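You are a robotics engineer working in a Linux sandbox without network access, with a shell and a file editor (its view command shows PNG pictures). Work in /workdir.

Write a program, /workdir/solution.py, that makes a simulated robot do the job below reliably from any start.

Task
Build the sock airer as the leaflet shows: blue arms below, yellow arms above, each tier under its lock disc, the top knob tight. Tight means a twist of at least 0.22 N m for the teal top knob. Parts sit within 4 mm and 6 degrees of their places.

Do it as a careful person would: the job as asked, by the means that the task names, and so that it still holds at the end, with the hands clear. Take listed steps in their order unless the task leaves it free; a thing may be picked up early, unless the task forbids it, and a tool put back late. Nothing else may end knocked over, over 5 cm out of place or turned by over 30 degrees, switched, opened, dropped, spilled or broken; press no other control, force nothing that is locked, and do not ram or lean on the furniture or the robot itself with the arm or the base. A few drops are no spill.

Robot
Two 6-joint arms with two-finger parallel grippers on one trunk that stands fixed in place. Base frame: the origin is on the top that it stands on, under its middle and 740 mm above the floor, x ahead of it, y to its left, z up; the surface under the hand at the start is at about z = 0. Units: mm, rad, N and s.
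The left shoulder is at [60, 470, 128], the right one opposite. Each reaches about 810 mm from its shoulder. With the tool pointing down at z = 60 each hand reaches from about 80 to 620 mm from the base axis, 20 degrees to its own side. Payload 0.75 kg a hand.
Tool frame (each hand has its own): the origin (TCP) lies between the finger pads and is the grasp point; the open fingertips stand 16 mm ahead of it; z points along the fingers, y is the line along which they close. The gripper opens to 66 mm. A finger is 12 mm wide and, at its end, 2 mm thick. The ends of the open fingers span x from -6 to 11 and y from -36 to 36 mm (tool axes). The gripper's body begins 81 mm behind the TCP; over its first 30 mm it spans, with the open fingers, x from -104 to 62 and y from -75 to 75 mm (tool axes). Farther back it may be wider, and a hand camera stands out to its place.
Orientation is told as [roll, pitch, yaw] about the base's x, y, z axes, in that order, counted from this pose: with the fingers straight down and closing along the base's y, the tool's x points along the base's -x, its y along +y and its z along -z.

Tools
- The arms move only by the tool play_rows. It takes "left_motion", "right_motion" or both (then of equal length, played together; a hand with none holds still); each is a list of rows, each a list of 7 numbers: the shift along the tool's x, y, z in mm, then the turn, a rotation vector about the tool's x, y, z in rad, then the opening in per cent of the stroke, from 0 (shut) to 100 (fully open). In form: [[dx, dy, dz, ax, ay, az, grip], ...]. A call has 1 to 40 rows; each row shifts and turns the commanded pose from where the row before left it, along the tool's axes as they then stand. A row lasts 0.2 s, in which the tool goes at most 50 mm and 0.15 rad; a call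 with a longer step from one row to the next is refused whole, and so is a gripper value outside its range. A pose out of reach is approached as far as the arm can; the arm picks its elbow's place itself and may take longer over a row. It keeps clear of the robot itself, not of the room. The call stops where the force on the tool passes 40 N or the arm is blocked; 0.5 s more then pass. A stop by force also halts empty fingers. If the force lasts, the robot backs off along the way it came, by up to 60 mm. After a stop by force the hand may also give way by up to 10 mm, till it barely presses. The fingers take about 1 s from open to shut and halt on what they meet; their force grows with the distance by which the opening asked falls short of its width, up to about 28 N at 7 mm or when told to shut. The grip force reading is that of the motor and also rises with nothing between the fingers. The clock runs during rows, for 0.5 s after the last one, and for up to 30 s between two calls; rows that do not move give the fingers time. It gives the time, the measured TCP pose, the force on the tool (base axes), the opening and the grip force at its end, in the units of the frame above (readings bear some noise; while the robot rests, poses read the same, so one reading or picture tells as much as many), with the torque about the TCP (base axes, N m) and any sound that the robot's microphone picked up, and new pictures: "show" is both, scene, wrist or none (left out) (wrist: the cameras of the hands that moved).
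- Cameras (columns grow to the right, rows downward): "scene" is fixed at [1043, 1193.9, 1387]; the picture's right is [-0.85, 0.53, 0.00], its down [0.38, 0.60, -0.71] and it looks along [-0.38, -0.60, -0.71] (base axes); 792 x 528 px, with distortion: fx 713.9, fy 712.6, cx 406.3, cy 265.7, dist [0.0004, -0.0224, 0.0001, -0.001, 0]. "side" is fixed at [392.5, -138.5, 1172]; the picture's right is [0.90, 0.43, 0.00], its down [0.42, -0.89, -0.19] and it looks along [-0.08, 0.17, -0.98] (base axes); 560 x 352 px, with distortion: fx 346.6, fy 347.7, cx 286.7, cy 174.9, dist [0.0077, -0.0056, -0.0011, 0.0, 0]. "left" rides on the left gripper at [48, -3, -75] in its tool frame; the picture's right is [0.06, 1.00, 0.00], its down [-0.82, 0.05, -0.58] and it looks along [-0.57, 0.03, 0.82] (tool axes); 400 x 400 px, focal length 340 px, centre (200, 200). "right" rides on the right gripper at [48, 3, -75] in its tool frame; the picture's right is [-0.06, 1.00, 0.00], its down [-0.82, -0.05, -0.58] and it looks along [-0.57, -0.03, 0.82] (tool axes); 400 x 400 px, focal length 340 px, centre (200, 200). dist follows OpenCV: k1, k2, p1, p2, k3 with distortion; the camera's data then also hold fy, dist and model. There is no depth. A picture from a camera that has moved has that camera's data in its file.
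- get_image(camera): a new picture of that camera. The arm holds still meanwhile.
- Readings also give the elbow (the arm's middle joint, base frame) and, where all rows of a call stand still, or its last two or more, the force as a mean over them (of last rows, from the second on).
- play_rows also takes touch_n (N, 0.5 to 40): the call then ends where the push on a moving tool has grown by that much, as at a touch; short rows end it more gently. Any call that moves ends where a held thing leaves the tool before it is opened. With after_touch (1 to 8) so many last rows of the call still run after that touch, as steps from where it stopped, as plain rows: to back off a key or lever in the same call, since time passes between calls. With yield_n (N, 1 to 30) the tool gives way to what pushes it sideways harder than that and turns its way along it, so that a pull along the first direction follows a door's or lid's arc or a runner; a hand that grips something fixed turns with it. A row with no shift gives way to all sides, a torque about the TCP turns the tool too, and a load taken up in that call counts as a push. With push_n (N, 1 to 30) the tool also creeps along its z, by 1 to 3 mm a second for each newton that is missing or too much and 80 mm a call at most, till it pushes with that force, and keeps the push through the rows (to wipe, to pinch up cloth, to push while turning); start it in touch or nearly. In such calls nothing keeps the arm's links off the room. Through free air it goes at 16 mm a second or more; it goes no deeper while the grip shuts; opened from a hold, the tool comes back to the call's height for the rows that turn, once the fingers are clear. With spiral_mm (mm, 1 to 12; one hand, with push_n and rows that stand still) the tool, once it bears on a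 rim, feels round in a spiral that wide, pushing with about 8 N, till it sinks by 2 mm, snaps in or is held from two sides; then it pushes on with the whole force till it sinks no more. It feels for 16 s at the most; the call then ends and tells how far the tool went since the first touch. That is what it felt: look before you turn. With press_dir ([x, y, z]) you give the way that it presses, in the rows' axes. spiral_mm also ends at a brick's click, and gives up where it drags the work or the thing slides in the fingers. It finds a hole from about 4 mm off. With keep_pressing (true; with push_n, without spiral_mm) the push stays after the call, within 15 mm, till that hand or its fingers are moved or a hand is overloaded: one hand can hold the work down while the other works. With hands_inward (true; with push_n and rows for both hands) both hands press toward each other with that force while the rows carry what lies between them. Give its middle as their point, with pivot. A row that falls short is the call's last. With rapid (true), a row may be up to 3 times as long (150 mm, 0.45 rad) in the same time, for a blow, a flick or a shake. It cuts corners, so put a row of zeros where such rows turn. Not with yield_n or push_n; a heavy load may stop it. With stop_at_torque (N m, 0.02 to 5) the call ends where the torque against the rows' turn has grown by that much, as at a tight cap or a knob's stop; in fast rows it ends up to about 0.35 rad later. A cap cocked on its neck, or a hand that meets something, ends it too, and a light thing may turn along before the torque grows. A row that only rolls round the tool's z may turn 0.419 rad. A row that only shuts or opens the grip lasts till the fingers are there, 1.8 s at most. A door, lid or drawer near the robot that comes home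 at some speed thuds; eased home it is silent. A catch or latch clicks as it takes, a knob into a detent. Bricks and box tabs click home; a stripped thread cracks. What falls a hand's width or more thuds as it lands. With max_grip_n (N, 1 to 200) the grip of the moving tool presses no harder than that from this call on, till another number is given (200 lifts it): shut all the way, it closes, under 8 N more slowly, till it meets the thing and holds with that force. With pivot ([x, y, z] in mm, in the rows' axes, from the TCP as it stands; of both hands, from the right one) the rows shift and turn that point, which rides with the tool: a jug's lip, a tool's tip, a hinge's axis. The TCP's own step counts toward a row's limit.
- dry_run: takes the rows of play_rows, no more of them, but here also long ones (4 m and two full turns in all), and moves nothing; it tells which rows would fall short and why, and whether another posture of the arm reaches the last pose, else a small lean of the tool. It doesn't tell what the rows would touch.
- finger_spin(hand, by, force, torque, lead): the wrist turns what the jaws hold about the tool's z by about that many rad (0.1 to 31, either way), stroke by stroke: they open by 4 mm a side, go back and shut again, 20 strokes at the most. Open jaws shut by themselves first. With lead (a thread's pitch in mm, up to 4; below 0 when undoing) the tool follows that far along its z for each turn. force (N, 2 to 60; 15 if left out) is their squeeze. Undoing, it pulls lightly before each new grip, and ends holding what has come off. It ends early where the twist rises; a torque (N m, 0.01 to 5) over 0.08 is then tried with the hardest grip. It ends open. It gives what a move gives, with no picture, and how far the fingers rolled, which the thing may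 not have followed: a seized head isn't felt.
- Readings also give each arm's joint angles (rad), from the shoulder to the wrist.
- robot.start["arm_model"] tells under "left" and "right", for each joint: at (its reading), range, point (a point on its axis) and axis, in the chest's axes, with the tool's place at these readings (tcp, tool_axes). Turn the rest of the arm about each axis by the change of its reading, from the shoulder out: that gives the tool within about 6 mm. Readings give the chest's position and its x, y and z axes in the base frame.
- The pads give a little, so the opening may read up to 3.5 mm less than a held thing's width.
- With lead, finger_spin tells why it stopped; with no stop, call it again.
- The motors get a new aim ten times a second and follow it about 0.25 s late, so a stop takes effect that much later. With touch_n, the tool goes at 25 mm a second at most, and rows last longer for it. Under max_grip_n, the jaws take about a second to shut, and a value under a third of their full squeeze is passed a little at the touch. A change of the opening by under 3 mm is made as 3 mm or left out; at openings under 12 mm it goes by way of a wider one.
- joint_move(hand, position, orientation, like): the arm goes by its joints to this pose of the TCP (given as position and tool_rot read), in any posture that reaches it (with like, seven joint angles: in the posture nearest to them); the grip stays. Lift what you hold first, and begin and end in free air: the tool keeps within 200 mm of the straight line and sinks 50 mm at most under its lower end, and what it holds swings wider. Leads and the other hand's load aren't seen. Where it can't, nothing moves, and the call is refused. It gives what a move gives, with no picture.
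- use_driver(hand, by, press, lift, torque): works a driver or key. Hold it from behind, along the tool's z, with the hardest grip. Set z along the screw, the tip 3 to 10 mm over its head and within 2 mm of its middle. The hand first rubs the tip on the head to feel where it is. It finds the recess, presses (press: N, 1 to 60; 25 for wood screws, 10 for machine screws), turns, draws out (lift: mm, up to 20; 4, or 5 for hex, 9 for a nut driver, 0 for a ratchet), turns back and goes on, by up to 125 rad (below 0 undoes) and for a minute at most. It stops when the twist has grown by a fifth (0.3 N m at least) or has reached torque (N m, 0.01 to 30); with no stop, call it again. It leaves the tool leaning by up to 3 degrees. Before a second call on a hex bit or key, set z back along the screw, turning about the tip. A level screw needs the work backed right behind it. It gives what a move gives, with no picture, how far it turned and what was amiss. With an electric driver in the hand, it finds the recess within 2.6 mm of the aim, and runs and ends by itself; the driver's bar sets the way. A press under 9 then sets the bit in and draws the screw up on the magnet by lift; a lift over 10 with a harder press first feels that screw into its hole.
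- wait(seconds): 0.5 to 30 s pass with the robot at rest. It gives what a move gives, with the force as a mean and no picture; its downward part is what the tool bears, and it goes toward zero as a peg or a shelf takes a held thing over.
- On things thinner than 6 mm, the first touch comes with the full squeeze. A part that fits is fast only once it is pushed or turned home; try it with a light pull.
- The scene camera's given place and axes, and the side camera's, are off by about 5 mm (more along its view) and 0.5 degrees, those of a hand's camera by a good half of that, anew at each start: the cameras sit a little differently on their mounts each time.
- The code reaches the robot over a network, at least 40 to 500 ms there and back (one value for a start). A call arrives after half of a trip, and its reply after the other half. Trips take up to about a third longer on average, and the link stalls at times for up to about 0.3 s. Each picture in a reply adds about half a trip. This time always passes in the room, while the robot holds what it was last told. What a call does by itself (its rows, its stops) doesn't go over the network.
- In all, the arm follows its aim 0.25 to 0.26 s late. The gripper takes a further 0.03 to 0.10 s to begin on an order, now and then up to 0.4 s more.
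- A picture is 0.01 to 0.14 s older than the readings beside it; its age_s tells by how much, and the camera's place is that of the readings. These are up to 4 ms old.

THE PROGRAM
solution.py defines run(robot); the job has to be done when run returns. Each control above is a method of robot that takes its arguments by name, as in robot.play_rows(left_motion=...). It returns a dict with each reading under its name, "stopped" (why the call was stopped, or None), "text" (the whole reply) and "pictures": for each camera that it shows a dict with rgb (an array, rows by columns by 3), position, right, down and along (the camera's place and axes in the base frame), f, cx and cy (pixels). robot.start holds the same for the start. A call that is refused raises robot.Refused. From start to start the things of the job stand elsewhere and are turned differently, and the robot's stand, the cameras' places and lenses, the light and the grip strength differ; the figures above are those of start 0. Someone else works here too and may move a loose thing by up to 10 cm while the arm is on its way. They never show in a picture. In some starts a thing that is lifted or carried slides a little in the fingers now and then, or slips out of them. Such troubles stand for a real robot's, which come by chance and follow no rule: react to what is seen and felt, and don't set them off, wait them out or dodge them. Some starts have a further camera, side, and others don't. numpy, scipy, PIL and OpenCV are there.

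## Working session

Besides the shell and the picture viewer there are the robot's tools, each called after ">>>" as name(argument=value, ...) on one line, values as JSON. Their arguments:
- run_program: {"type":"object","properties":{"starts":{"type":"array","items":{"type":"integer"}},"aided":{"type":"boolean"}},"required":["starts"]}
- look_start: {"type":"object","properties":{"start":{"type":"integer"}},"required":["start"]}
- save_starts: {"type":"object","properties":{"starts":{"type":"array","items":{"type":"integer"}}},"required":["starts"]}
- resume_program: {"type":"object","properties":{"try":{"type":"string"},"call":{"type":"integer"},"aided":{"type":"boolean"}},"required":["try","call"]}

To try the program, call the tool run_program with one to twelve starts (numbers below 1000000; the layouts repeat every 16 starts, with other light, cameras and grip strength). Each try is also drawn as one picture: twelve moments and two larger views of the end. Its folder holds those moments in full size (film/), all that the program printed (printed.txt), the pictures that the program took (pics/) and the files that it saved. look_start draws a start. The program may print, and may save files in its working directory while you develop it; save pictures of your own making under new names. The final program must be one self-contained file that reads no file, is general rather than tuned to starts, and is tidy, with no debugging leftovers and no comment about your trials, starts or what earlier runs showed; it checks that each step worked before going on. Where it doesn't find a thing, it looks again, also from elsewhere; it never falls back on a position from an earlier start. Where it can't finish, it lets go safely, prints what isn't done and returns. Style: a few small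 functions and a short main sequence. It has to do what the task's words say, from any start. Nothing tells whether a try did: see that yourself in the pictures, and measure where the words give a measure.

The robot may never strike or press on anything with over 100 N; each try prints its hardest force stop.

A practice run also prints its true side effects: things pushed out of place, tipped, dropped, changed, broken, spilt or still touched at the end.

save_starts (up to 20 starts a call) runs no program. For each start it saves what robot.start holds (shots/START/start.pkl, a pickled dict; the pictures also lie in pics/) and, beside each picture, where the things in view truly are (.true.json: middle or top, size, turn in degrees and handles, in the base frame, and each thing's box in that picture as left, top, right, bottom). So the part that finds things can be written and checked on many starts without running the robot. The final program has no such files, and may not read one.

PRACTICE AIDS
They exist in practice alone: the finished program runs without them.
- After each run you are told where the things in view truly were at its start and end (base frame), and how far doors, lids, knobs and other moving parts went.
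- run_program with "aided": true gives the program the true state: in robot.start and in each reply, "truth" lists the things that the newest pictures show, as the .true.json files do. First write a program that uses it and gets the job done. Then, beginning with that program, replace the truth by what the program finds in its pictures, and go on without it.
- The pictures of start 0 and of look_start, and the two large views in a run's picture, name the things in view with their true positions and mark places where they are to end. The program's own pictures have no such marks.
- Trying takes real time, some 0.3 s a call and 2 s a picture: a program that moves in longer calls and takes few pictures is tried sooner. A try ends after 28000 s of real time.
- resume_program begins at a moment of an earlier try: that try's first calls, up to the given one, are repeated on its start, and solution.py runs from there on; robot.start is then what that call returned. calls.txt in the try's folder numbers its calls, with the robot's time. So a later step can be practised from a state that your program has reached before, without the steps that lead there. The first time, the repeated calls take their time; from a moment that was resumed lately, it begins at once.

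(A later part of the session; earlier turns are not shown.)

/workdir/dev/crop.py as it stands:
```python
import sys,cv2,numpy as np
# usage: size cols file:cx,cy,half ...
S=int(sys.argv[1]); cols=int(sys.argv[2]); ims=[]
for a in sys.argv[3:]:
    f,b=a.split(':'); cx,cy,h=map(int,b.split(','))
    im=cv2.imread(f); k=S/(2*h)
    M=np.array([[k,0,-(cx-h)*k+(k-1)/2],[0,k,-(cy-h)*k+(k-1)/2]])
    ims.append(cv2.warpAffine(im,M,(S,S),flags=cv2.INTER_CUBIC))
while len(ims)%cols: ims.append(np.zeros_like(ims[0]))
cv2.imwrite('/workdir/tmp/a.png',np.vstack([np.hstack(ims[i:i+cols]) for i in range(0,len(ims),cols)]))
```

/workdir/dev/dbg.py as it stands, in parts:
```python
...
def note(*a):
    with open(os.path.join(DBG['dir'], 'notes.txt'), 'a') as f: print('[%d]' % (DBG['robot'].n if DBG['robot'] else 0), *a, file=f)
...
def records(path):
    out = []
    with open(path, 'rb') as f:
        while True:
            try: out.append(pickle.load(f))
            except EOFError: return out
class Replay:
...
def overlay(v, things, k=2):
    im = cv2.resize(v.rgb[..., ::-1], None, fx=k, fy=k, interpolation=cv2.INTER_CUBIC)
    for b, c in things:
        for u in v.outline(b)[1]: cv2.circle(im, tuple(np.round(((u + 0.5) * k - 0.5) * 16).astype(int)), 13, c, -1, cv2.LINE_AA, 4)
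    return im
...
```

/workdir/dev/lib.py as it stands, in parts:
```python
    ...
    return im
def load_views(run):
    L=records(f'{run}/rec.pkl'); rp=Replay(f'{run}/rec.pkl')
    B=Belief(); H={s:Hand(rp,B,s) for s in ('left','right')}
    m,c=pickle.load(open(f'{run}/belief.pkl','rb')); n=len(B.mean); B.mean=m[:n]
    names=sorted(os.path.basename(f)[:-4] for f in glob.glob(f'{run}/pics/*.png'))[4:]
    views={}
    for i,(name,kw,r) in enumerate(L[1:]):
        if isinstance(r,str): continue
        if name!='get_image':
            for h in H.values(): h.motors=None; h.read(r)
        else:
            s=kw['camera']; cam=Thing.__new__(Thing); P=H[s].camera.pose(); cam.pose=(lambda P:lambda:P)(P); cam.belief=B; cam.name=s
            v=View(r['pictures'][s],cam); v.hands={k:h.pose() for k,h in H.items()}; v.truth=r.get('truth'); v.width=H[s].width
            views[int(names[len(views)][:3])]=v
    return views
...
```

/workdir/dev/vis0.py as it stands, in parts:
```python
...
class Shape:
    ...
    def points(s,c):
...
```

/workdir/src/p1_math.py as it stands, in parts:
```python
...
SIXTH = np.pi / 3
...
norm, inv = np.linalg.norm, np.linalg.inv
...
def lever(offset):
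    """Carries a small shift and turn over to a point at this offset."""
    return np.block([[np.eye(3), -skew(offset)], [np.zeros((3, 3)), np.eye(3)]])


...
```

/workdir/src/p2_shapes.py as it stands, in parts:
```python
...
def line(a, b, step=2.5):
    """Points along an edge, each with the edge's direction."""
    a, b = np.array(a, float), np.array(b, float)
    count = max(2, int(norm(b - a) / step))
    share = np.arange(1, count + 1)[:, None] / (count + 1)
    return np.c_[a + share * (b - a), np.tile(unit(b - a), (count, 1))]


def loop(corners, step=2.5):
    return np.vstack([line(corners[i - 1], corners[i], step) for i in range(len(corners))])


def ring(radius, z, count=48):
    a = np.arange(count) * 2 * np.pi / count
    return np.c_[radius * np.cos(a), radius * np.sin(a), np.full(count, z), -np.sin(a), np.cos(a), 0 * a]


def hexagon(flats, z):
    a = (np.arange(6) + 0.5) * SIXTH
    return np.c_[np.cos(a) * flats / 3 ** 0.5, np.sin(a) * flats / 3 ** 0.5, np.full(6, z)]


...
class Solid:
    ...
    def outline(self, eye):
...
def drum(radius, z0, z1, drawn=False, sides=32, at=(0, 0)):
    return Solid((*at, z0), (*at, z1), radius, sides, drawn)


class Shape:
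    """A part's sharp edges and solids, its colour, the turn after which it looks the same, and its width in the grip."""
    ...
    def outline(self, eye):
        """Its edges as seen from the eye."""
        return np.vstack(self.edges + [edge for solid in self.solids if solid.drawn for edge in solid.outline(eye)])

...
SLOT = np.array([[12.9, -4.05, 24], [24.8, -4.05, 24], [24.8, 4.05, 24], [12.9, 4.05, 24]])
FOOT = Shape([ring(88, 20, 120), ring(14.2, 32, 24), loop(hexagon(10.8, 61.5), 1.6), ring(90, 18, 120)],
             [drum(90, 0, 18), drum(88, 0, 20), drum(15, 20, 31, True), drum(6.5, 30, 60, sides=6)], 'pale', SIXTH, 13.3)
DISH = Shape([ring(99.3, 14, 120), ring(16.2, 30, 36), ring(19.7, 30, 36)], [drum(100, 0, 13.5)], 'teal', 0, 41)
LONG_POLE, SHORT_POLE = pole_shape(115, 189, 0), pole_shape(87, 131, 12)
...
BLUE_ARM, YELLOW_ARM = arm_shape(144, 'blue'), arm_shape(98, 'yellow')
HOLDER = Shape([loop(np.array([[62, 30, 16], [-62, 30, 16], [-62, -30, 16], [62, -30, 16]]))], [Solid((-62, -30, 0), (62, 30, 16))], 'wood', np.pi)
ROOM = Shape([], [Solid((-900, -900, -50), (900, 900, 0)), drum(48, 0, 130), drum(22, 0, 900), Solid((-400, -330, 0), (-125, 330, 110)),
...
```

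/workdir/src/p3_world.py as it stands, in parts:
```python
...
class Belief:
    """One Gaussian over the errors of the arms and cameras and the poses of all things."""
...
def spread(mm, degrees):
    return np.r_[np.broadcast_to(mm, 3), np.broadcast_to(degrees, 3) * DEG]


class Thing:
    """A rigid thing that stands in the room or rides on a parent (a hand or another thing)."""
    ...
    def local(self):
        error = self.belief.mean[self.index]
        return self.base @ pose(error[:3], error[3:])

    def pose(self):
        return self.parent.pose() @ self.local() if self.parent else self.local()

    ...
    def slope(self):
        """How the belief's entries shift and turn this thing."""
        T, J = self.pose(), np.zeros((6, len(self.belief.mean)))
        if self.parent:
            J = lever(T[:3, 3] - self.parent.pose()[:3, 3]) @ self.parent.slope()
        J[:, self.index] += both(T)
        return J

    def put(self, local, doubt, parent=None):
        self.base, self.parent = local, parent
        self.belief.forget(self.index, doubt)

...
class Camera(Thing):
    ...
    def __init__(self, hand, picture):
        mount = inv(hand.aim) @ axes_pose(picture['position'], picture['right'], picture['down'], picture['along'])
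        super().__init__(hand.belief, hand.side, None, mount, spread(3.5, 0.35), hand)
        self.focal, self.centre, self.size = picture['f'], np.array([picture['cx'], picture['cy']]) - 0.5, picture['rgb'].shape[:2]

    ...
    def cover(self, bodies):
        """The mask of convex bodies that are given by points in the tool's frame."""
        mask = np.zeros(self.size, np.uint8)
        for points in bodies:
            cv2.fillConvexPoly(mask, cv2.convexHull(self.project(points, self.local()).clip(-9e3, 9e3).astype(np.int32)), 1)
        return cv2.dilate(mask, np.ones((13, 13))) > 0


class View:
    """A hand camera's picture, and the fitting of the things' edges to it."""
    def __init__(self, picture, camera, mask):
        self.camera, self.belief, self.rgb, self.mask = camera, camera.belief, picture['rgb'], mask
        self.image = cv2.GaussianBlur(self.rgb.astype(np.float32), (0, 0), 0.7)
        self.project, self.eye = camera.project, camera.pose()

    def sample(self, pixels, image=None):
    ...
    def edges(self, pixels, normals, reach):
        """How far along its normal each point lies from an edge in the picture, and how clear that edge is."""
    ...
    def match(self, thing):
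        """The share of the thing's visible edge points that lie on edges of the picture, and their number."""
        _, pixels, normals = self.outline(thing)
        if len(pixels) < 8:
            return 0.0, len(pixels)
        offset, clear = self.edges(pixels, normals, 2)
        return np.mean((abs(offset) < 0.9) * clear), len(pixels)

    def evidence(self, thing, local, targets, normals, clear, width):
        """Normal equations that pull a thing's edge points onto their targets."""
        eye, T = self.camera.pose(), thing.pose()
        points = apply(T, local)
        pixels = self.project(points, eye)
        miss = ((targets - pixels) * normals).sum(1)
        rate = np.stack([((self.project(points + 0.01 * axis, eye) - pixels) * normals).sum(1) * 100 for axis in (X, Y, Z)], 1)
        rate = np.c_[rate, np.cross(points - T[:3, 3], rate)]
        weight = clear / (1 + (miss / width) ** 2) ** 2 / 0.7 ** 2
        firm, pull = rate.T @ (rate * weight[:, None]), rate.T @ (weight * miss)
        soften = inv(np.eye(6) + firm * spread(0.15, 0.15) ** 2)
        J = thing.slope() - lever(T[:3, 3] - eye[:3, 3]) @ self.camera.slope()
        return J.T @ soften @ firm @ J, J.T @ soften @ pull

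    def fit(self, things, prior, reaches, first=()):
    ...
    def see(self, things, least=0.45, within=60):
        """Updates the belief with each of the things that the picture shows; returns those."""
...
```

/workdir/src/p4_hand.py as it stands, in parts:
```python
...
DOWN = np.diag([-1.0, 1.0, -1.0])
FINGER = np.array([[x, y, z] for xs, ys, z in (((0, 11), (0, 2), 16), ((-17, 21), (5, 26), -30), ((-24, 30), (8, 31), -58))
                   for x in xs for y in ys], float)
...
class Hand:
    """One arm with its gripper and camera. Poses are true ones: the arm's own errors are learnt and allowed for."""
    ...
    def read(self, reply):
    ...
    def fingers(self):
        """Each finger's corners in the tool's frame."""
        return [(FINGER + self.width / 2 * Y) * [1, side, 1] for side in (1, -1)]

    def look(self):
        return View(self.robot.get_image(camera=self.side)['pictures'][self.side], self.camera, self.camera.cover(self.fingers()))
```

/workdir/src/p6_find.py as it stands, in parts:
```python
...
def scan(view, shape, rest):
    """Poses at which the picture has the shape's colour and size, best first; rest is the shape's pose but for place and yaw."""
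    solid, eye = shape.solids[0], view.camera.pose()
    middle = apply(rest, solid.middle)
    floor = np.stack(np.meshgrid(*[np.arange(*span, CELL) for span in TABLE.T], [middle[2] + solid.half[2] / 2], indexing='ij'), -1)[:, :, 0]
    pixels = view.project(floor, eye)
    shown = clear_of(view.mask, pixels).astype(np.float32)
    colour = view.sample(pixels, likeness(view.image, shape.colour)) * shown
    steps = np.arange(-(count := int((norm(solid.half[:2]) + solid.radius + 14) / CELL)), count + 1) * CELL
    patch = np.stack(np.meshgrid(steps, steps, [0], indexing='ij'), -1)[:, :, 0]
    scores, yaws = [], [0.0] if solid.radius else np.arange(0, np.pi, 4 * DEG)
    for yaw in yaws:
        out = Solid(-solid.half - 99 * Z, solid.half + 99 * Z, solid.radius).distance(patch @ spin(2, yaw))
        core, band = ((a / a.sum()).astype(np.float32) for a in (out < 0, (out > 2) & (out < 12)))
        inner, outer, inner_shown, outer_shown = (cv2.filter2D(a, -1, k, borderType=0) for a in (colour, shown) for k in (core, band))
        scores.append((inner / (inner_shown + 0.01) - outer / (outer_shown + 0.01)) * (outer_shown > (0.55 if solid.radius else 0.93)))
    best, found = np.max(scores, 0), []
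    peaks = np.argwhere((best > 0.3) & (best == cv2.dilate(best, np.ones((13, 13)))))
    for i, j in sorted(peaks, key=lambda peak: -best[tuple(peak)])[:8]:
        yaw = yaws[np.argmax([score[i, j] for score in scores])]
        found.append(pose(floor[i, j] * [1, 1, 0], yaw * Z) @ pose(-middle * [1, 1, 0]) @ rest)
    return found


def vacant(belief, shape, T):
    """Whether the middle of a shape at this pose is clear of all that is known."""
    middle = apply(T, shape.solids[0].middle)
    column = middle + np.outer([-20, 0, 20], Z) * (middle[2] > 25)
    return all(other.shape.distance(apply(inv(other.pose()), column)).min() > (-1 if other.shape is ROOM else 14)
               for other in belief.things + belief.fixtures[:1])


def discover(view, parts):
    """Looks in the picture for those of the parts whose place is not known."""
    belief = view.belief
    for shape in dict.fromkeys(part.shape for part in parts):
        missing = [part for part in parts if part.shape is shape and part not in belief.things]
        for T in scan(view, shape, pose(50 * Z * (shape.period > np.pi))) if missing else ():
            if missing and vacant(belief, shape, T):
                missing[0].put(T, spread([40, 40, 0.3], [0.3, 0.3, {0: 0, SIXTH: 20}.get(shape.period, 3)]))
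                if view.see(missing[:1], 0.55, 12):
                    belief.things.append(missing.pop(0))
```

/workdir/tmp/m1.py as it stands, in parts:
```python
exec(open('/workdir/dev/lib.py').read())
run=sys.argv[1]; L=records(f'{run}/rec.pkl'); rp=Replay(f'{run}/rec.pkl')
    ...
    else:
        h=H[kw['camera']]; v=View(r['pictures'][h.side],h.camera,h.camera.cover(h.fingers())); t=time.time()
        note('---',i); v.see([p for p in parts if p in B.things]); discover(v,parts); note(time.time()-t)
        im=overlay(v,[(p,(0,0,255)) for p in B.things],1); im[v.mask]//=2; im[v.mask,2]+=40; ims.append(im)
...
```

View /workdir/tmp/a.png

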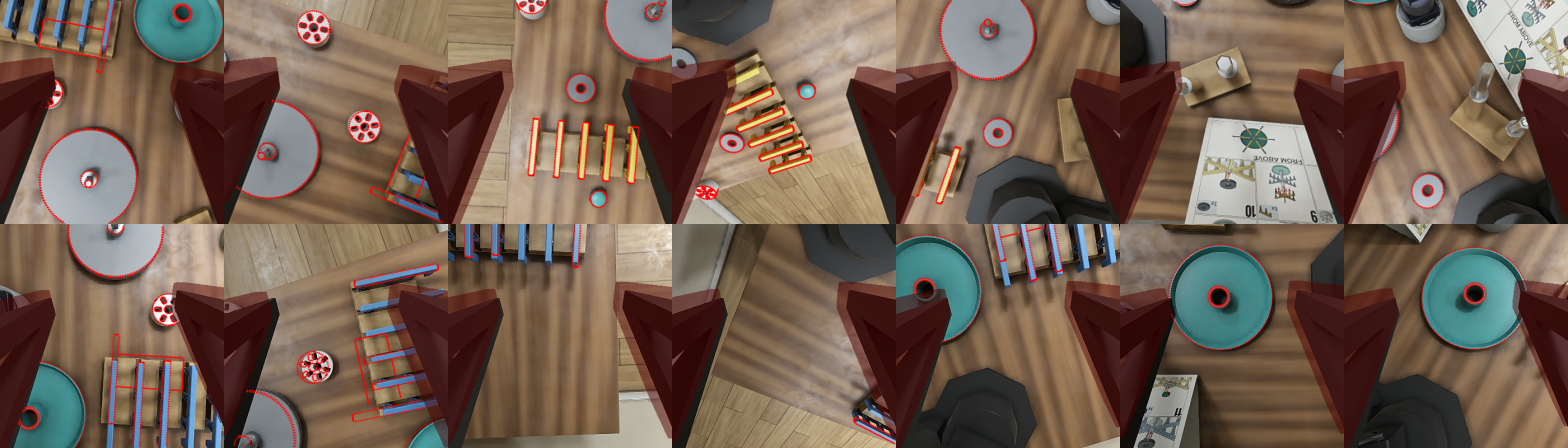

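```bash
cd /workdir; cat > tmp/m2.py <<'EOF'
exec(open('/workdir/dev/lib.py').read())
def finger_mask(rgb):
    smooth = cv2.GaussianBlur(rgb, (0, 0), .7).astype(int)
    dark = ((smooth.max(2) < 75) & (np.ptp(smooth, axis=2) < 20)).astype(np.uint8)
    return cv2.morphologyEx(dark, cv2.MORPH_OPEN, np.ones((3, 3)))
def corners(rgb,side):
    m=finger_mask(rgb); g=rgb.astype(np.float32).mean(2)
    if side>0: m=m[:,::-1].copy(); g=g[:,::-1].copy()
    n,l=cv2.connectedComponents(m[:,:200].copy()); f=l==l[260,2]
    ys,xs=np.nonzero(f); top=ys.min(); tx=xs[ys==top].max()
    def sub(p,d):
        t=np.arange(-4,4.01,.25); u=(np.array(p)+t[:,None]*d).astype(np.float32); pr=cv2.remap(g,u[None,:,0],u[None,:,1],1)[0]
        h=(pr[:4].mean()+pr[-4:].mean())/2; k=np.argmax(pr>h); return np.array(p)+d*(t[k-1]+.25*(h-pr[k-1])/(pr[k]-pr[k-1]+1e-9))
    A=[sub((x,np.argmax(f[:,x])),np.array([0,-1.])) for x in range(tx-60,tx-6)]
    rx=lambda y:np.nonzero(f[y])[0].max()
    Bq=[sub((rx(y),y),np.array([1.,0])) for y in range(top+6,top+22)]
    C=[sub((rx(y),y),np.array([1.,0])) for y in range(top+45,top+150)]
    out=[]
    for P in (A,Bq,C):
        vx,vy,x0,y0=cv2.fitLine(np.array(P,np.float32),cv2.DIST_HUBER,.3,.01,.01).ravel(); out.append(np.cross([x0,y0,1],[x0+vx,y0+vy,1]))
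    X2=lambda a,b:np.cross(a,b)[:2]/np.cross(a,b)[2]
    pts=np.array([X2(out[0],[1,0,-(tx-60)]),X2(out[0],out[1]),X2(out[1],out[2]),X2(out[2],[0,1,-(top+150)])])
    if side>0: pts[:,0]=399-pts[:,0]
    return pts
for run,hand,keys in (('runs/008_start15','left',(10,43,105)),('runs/007_start13','left',(15,57)),('runs/007_start13','right',(29,37)),('runs/008_start15','right',(22,65))):
    L=records(f'{run}/rec.pkl'); rp=Replay(f'{run}/rec.pkl'); B=Belief(); H={s:Hand(rp,B,s) for s in ('left','right')}
    m,c=pickle.load(open(f'{run}/belief.pkl','rb')); B.mean=m[:len(B.mean)]; cam=H[hand].camera; C=cam.local()
    print(run,hand,B.mean[cam.index[:3]],np.sqrt(np.diag(c)[cam.index[:3]]))
    for k in keys:
        rgb=cv2.imread(f'{run}/pics/{k:03d}_{hand}.png')[...,::-1]; w={43:40,105:40,29:30,37:30}.get(k,66)/2
        P=[corners(rgb,s) for s in (-1,1)]
        res=[]
        for j in range(4):
            d=[C[:3,:3]@np.r_[(p[j]-cam.centre)/cam.focal,1] for p in P]
            res.append(d)
        o=[]
        for j,dy in ((1,0),(2,0)):
            a,b=res[j]; # same x,z ; y differs by 2w
            t=np.linalg.lstsq(np.c_[-a,b],np.array([0,2*w,0]),rcond=None)[0]; o.append(C[:3,3]+(a*t[0]+b*t[1])/2)
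        e=[]
        for s,d in zip((-1,1),res[3]):
            t=(s*(w+.114*(16-C[2,3]))-C[1,3])/(d[1]+s*.114*d[2]); e.append(C[:3,3]+t*d)
        f=[]
        for s,d in zip((-1,1),res[0]):
            t=(o[0][0]+.2*(o[0][2]-C[2,3])-C[0,3])/(d[0]+.2*d[2]); f.append(C[:3,3]+t*d)
        print('  ',k,w,*o,'back',*e,'front',*f)
EOF
sed -i 's/^def load_views(run):/def load_views_old(run):/' dev/lib.py; python3 tmp/m2.py; python3 dev/crop.py 400 4 runs/008_start15/pics/010_left.png:60,140,40 runs/008_start15/pics/010_left.png:320,150,40 runs/007_start13/pics/029_right.png:135,140,40 runs/007_start13/pics/029_right.png:270,140,40
```

```text
runs/008_start15 left [1.73 2.46 1.87] [0.66 0.93 2.13]
   10 33.0 [ 8.05 -0.61 16.74] [-1.84 -0.52 16.86] back [-15.06 -37.12 -20.13] [-16.67  36.99 -19.03] front [ 13.97 -36.47 -12.83] [ 14.5   35.13 -15.5 ]
   43 20.0 [ 35.42   8.63 -34.22] [ 22.6    7.06 -18.34] back [ -7.71 -24.94 -27.34] [-169.43   -1.77  206.98] front [ 42.87  -2.47 -71.5 ] [ 42.87   3.76 -71.5 ]
   105 20.0 [ 35.5    6.14 -31.54] [ 32.75   5.19 -44.87] back [nan nan nan] [-5.64 18.73 27.12] front [ 43.74  -1.9  -72.74] [ 45.58  -4.11 -81.94]
runs/007_start13 left [ 0.4  -2.26 -1.63] [0.75 1.01 2.42]
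   15 33.0 [ 8.35 -0.9  16.54] [-2.2  -0.91 16.94] back [-15.23 -37.2  -20.81] [-17.55  37.03 -19.34] front [ 14.95 -36.36 -16.45] [ 15.27  33.58 -18.06]
 ** On entry to DLASCL parameter number  4 had an illegal value
 ** On entry to DLASCL parameter number  4 had an illegal value
 ** On entry to DLASCL parameter number  4 had an illegal value
 ** On entry to DLASCL parameter number  4 had an illegal value
 ** On entry to DLASCL parameter number  5 had an illegal value
 ** On entry to DLASCL parameter number  4 had an illegal value/workdir/tmp/m2.py:21: RuntimeWarning: divide by zero encountered in divide
  X2=lambda a,b:np.cross(a,b)[:2]/np.cross(a,b)[2]
/workdir/tmp/m2.py:21: RuntimeWarning: invalid value encountered in divide
  X2=lambda a,b:np.cross(a,b)[:2]/np.cross(a,b)[2]
Traceback (most recent call last):
  File "/workdir/tmp/m2.py", line 39, in <module>
    t=np.linalg.lstsq(np.c_[-a,b],np.array([0,2*w,0]),rcond=None)[0]; o.append(C[:3,3]+(a*t[0]+b*t[1])/2)
      ~~~~~~~~~~~~~~~^^^^^^^^^^^^^^^^^^^^^^^^^^^^^^^^^^^^^^^^^^^^
numpy.linalg.LinAlgError: SVD did not converge in Linear Least Squares
```

View /workdir/tmp/a.png

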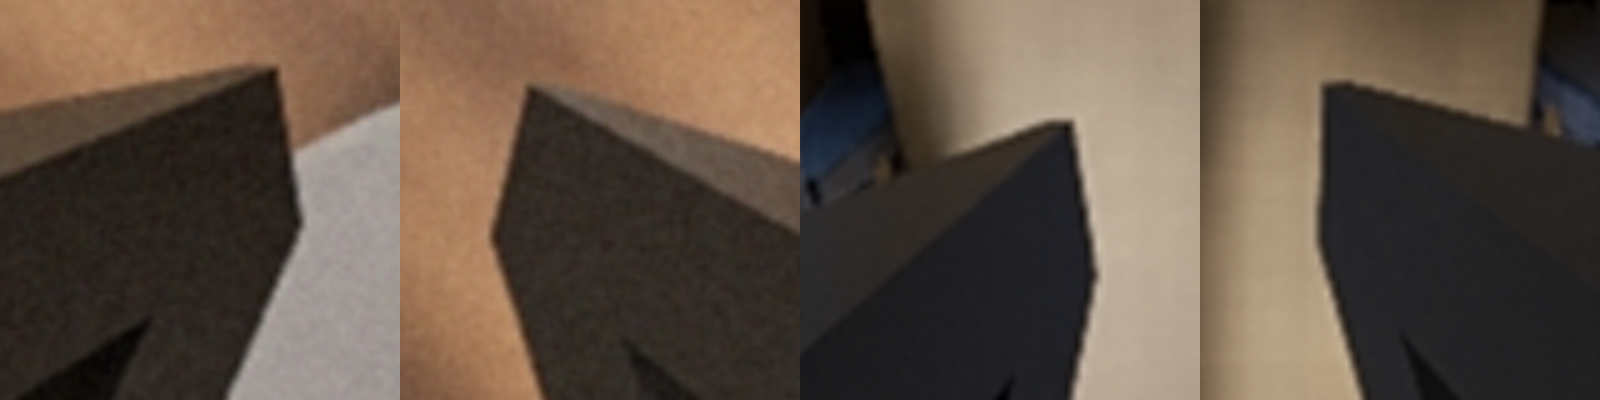

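```bash
cd /workdir; cat > tmp/m2.py <<'EOF'
exec(open('/workdir/dev/lib.py').read())
View.see=_see
def fshape(s,slope=None):
    P=lambda x,y,z:(x,s*y,z)
    E=[line(P(-2,0,16.5),P(8.2,0,16.5),.7),line(P(-2,0,16.5),P(-16.1,4.1,-20),2)]
    if slope: E.append(line(P(8.2,slope[0],16.5),P(11.2,slope[0]+15*slope[1],1.5),1))
    else: E.append(line(P(8.2,0,16.5),P(14.6,3.3,-15),2))
    return Shape(E,[drum(1,0,1)])
class R: pass
def go(slope):
  out=[]
  for s in range(16):
    r=R(); r.start=pickle.load(open(f'shots/{s}/start.pkl','rb'))
    for side in ('left','right'):
        B=Belief(); h=Hand(r,B,side); v=View(r.start['pictures'][side],h.camera,np.zeros((400,400),bool))
        F=[Thing(B,'f',fshape(k,slope),pose(k*h.width/2*Y),spread(.1,.1),h) for k in (1,-1)]
        v.see(F,.3); out.append((v,F,[v.match(f)[0] for f in F],B.mean[h.camera.index].copy()))
  return out
O=go(None); print(np.array([o[2] for o in O]).T)
res=[]
for y0 in np.arange(0,3.1,.5):
  for sl in np.arange(.3,.8,.025):
    t=0
    for v,F,sc,_ in O:
        for f,k,q in zip(F,(1,-1),sc):
            if q<.7: continue
            f.shape=Shape(fshape(k,(y0,sl)).edges[2:]*2,[drum(1,0,1)]); _,px,n=v.outline(f)
            if len(px)<4: continue
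            off,cl=v.edges(px,n,2); t+=np.mean(cl*np.exp(-(off/.5)**2))
    res.append((t,y0,sl))
print(sorted(res)[-4:])
O=go(sorted(res)[-1][1:]); print(np.array([o[2] for o in O]).T); M=np.array([o[3] for o in O]); print(M[:,:3].T); print(M.mean(0),M.std(0))
cv2.imwrite('tmp/a.png',np.hstack([overlay(v,[(f,(0,0,255)) for f in F],1)[80:330] for v,F,_,_ in O[:4]]))
EOF
python3 tmp/m2.py
```

```text
[[0.71 0.98 0.87 0.95 0.92 0.71 0.73 0.69 0.87 0.94 0.85 0.69 0.96 0.96 0.69 0.72 0.72 0.75 0.82 0.71 0.68 0.71 0.94 0.96 0.9  0.98 0.9  0.94 0.86 0.75 0.81 0.96]
 [0.67 0.88 0.01 0.7  0.64 0.35 0.41 0.69 0.61 0.39 0.88 0.66 0.04 0.66 0.83 0.69 0.4  0.88 0.64 0.72 0.77 0.41 0.72 0.6  0.84 0.59 0.85 0.8  0.36 0.67 0.64 0.7 ]]
[(np.float64(19.89319765469665), np.float64(1.5), np.float64(0.4500000000000001)), (np.float64(19.943601013548342), np.float64(1.5), np.float64(0.5000000000000002)), (np.float64(20.95294511503092), np.float64(2.0), np.float64(0.4250000000000001)), (np.float64(21.353946718916827), np.float64(1.5), np.float64(0.47500000000000014))]
[[1.   1.   1.   0.98 1.   1.   1.   1.   1.   1.   1.   1.   1.   0.96 1.   0.96 0.87 1.   1.   1.   1.   1.   1.   0.98 1.   0.99 1.   0.96 1.   1.   1.   1.  ]
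 [1.   0.96 1.   1.   1.   0.93 1.   1.   1.   0.59 1.   0.97 0.79 1.   1.   0.98 1.   0.9  1.   1.   1.   0.96 1.   0.97 1.   1.   1.   1.   1.   0.98 0.99 1.  ]]
[[-1.68 -1.07  0.55 -1.55 -1.54 -0.9  -2.32 -0.85 -3.13  1.76 -1.49  0.38 -2.5   0.85  2.83 -0.13 -2.1  -1.91  1.38  2.01  0.77 -4.2  -0.77  0.23  0.83  1.05  0.94 -0.19 -0.09  2.05  1.92 -2.3 ]
 [-1.82  0.99  1.88  0.13 -0.64  0.78 -1.85  0.51 -1.1   3.69 -1.37  2.32 -0.21  0.82 -0.19 -1.65 -2.61 -0.72 -0.48  0.91  0.42 -0.45 -0.74 -1.7  -0.98 -1.22 -2.67  1.87 -0.25 -4.75  2.39  0.42]
 [-2.86 -2.76 -0.17 -4.12  1.29 -1.6  -4.11  0.46  1.26  6.81 -0.04  0.34  0.88 -1.27 -1.26  0.84 -4.73 -1.03  3.56  6.42  1.67 -4.72  2.02 -0.19 -4.    5.87 -2.1   0.55  3.69 -2.55  1.53 -2.94]]
[-0.35 -0.26 -0.1   0.    0.    0.  ] [1.69 1.68 3.06 0.   0.   0.  ]
```

```bash
cd /workdir; python3 - <<'EOF'
p='/workdir/src/p3_world.py'; s=open(p).read()
s=s.replace('''        rate = np.c_[rate, np.cross(points - T[:3, 3], rate)]
''','''        swell = np.sign(((pixels - pixels.mean(0)) * normals).sum(1)) * (0.2 + 0.2 * norm(rate, axis=1))
        rate = np.c_[rate, np.cross(points - points.mean(0), rate), swell]
''')
s=s.replace('''        soften = inv(np.eye(6) + firm * spread(0.15, 0.15) ** 2)
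        J = thing.slope() - lever(T[:3, 3] - eye[:3, 3]) @ self.camera.slope()
        return J.T @ soften @ firm @ J, J.T @ soften @ pull
''','''        soften = inv(np.eye(7) + firm * np.r_[spread(0.15, 0.2), 1] ** 2)[:6]
        J = lever(points.mean(0) - T[:3, 3]) @ thing.slope() - lever(points.mean(0) - eye[:3, 3]) @ self.camera.slope()
        return J.T @ soften @ firm[:, :6] @ J, J.T @ soften @ pull
''')
s=s.replace("spread(3.5, 0.35), hand)","spread([2, 2, 3.2], 0.35), hand)").replace("np.ones((13, 13))) > 0","np.ones((11, 11))) > 0")
s=s.replace("        self.project, self.eye = camera.project, camera.pose()\n","        self.project = camera.project\n")
open(p,'w').write(s)
p='/workdir/src/p2_shapes.py'; s=open(p).read()
s=s.replace("FOOT = Shape([ring(88, 20, 120), ring(14.2, 32, 24), loop(hexagon(10.8, 61.5), 1.6), ring(90, 18, 120)],\n             [drum(90, 0, 18), drum(88, 0, 20), drum(15",
"FOOT = Shape([ring(90, 18, 80), ring(14.2, 32, 24), loop(hexagon(10.8, 61.5), 1.6)],\n             [drum(90, 0, 18), drum(15")
s=s.replace("ring(99.3, 14, 120)","ring(99.3, 14, 80)")
s=s.replace("HOLDER = ",'''FINGERTIP = Shape([line((-2, 0, 16.5), (8.2, 0, 16.5), 0.7), line((-2, 0, 16.5), (-16.1, 4.1, -20), 2), line((8.2, 1.5, 16.5), (11.2, 8.6, 1.5), 1)],
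                  [drum(1, 0, 1)])
HOLDER = ''')
open(p,'w').write(s)
p='/workdir/src/p4_hand.py'; s=open(p).read()
s=s.replace("(((0, 11), (0, 2), 16), ((-17, 21), (5, 26), -30), ((-24, 30), (8, 31), -58))","(((-2, 8.2), (0, 1.5), 16.5), ((-20, 17.5), (5, 24), -30), ((-30, 23), (8, 37), -58))")
s=s.replace('''    def look(self):
        return View(self.robot.get_image(camera=self.side)['pictures'][self.side], self.camera, self.camera.cover(self.fingers()))
''','''    def look(self):
        """A picture; the fingertips in it tell how the camera sits, till that is known."""
        view = View(self.robot.get_image(camera=self.side)['pictures'][self.side], self.camera, np.zeros(self.camera.size, bool))
        if self.belief.cov[self.camera.index, self.camera.index].max() > 0.7 and not self.held:
            view.see([Thing(self.belief, 'finger', FINGERTIP, np.diag([1, side, 1, 1]) @ pose(self.width / 2 * Y), spread(0.15, 0.1), self)
                      for side in (1, -1)], 0.75)
        view.mask = self.camera.cover(self.fingers())
        return view
''')
open(p,'w').write(s)
p='/workdir/src/p6_find.py'; s=open(p).read()
s=s.replace('''"""Poses at which the picture has the shape's colour and size, best first; rest is the shape's pose but for place and yaw."""''','''"""Poses, like rest but for place and yaw, where the picture has the shape's colour and size, and whether it shows it all."""''')
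s=s.replace('''    scores, yaws = [], [0.0]''','''    scores, whole, yaws = [], [], [0.0]''')
s=s.replace('''        scores.append((inner / (inner_shown + 0.01) - outer / (outer_shown + 0.01)) * (outer_shown > (0.55 if solid.radius else 0.93)))
''','''        scores.append((inner - outer * inner_shown / (outer_shown + 0.01)) / np.sqrt(inner_shown.clip(0.3)))
        whole.append(outer_shown > (0.7 if solid.radius else 0.985))
''')
s=s.replace('''        yaw = yaws[np.argmax([score[i, j] for score in scores])]
        found.append(pose(floor[i, j] * [1, 1, 0], yaw * Z) @ pose(-middle * [1, 1, 0]) @ rest)
''','''        k = np.argmax([score[i, j] for score in scores])
        found.append((pose(floor[i, j] * [1, 1, 0], yaws[k] * Z) @ pose(-middle * [1, 1, 0]) @ rest, whole[k][i, j]))
''').replace("best > 0.3)","best > 0.4)")
a=s.index('def discover')
s=s[:a]+'''def discover(view, parts):
    """Looks in the picture for those of the parts whose place is not known; returns places worth a better look."""
    belief, leads = view.belief, []
    for shape in dict.fromkeys(part.shape for part in parts):
        missing = [part for part in parts if part.shape is shape and part not in belief.things]
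        for T, whole in scan(view, shape, pose(50 * Z * (shape.period > np.pi))) if missing else ():
            if missing and vacant(belief, shape, T):
                missing[0].put(T, spread([40, 40, 0.3], [0.3, 0.3, {0: 0, SIXTH: 20}.get(shape.period, 3)]))
                if whole and view.see(missing[:1], 0.62, 12):
                    belief.things.append(missing.pop(0))
                else:
                    leads.append((shape, T))
    return leads
'''
open(p,'w').write(s)
s=open('/workdir/tmp/m1.py').read()
s=s.replace("v=View(r['pictures'][h.side],h.camera,h.camera.cover(h.fingers())); t=time.time()","t=time.time(); h.robot=type('R',(),{'get_image':lambda s,camera:r})(); note('---',i); v=h.look()").replace("note('---',i); v.see","v.see").replace("discover(v,parts); note(time.time()-t)","ld=discover(v,parts); note('leads',len(ld))")
open('/workdir/tmp/m1.py','w').write(s)
EOF
cat > dev/ns.sh <<'EOF'
cut -d' ' -f2- $1 | tr '\n' ' ' | sed 's/see left//g; s/see right//g; s/---/\n/g; s/,[0-9.]*mm,[0-9.]*d//g' | tr -s ' '
EOF
for s in 0 9; do python3 tmp/m1.py runs/009_start$s | cut -c1-70 | paste - - ; bash dev/ns.sh tmp/notes.txt; echo; done
```

```text
foot [222.05 143.19   8.93] -15.6 | [ 2.05 -6.81] 90.0	hub [312.31 -12.77  12.21] -4.6 | [ 2.31 -6.77] 55.0
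hub [454.25 127.02  12.25] -24.2 | [-0.75 -5.98] -144.0	disc [352.55 291.26   4.5 ] 0.0 |  88.0
knob [309.03 508.73   9.1 ] 0.0 |  88.0	yellow [347.62 406.11  55.11] 87.5 | [ 3.62 -8.89] 88.0
yellow [303.9  408.12  54.88] 87.5 |  88.0	yellow [391.73 404.45  55.11] 87.3 | [ 3.73 -8.55] 88.0
yellow [436.01 402.42  54.87] 87.3 | [ 5.01 -8.58] 88.0	disc [150.28 325.32   4.79] 0.0 | [ 3.28 -5.68] -111.0
yellow [215.71 412.6   55.22] 87.5 |  -111.0	holder [ 228.93 -160.28    7.89] 83.7 | [-13.07   8.72] 84.0
blue [ 419.8  -196.42   54.99] 83.6 | [ 3.8  -8.42] 84.0	dish [  49.61 -194.87    6.77] 0.0 | [ 2.61 -4.87] -97.0

 5 !finger(0.73,49) finger(0.97,49) foot(0.92,114) !holder(0.59,146) !holder(0.57,146) !holder(0.52,146) leads 11 
 8 finger(0.94,49) finger(1.00,49) foot(0.81,77) hub(0.95,162) hub(0.99,162) leads 6 
 11 foot(0.77,63) hub(0.93,72) disc(0.89,76) knob(0.93,44) yellow(0.96,96) yellow(0.92,96) yellow(1.00,96) yellow(0.97,96) !holder(0.60,116) leads 9 
 13 hub(0.99,162) disc(0.96,76) knob(0.64,44) yellow(0.81,96) yellow(0.81,96) yellow(0.83,96) yellow(0.86,96) leads 11 
 15 foot(0.83,100) disc(0.99,76) yellow(0.96,96) leads 2 
 18 !holder(0.22,146) !holder(0.22,146) leads 3 
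 21 disc(1.00,76) !holder(0.57,146) leads 1 
 24 finger(0.94,49) finger(1.00,49) foot(0.81,60) hub(0.97,109) holder(0.88,146) leads 6 
 27 foot(0.96,30) hub(0.98,162) holder(0.51,100) blue(0.72,104) leads 5 
 30 blue(0.81,42) holder(0.56,53) leads 4 
 32 blue(0.57,76) leads 1 
 34 holder(0.91,95) leads 9 
 37 dish(0.74,145) leads 0 
 40 dish(0.86,142) leads 0 
foot [177.21  -0.43   8.93] -8.7 | [-7.79 -2.43] 96.0	hub [351.78 -56.76  12.08] 0.6 | [-8.22 -1.76] 1.0
knob [236.91 153.26   8.95] 0.0 |  92.0	disc [344.34 140.96   4.76] 0.0 |  0.0
disc [331.54  32.43   4.86] 0.0 | [-8.46 -2.57] 0.0	yellow [296.11 294.72  55.29] 91.9 | [-6.89 -2.28] 92.0
yellow [340.26 296.23  54.77] 91.9 | [-6.74 -2.77] 92.0	yellow [119.93 288.22  54.84] 91.7 |  92.0
yellow [164.38 289.69  54.98] 91.9 |  92.0	yellow [209.1  290.86  55.12] 91.9 |  92.0
hub [ 267.6  -176.53   12.14] 20.7 | [-8.4  -1.53] 141.0	blue [ 344.   -326.31   54.62] 92.7 | [-7.   -1.31] 93.0
blue [ 388.25 -324.22   54.85] 92.7 | [-6.75 -1.22] 93.0	blue [ 299.64 -328.55   54.62] 92.8 | [-7.36 -1.55] 93.0
blue [ 167.85 -334.72   55.06] 93.1 | [-7.15 -1.72] 93.0	blue [ 212.49 -332.39   54.82] 92.8 | [-6.51 -1.39] 93.0
dish [  11.29 -234.38    6.88] 0.0 | [-7.71 -2.38] -5.0	

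 5 !finger(0.72,49) finger(0.99,49) foot(0.86,122) hub(0.98,162) knob(0.82,44) leads 2 
 8 finger(0.92,49) finger(1.00,49) foot(0.77,80) hub(1.00,79) knob(0.73,44) !hub(0.34,162) !hub(0.25,162) disc(0.93,76) disc(0.99,76) leads 4 
 11 yellow(0.79,96) yellow(0.96,96) leads 3 
 13 yellow(0.83,67) yellow(0.81,96) leads 0 
 15 knob(0.88,33) yellow(0.73,42) yellow(0.63,38) yellow(0.90,96) yellow(1.00,96) yellow(1.00,96) leads 1 
 18 yellow(0.84,96) leads 4 
 21 yellow(0.99,96) !yellow(0.10,79) !yellow(0.26,51) leads 4 
 24 finger(1.00,49) finger(0.91,49) foot(0.91,126) disc(0.95,23) disc(0.88,61) hub(0.99,162) leads 2 
 27 foot(0.80,65) hub(0.99,162) hub(0.96,79) disc(0.92,76) knob(0.77,44) leads 2 
 30 hub(0.95,66) blue(0.85,104) blue(1.00,88) blue(0.77,104) leads 4 
 32 blue(0.83,90) blue(0.74,104) blue(0.77,64) leads 2 
 34 hub(1.00,101) blue(0.84,39) blue(0.97,35) blue(0.99,104) blue(0.95,104) leads 2 
 37 foot(0.96,23) dish(0.96,147) leads 0 
 40 dish(0.89,152) blue(0.69,75) blue(0.55,34) leads 0 
```

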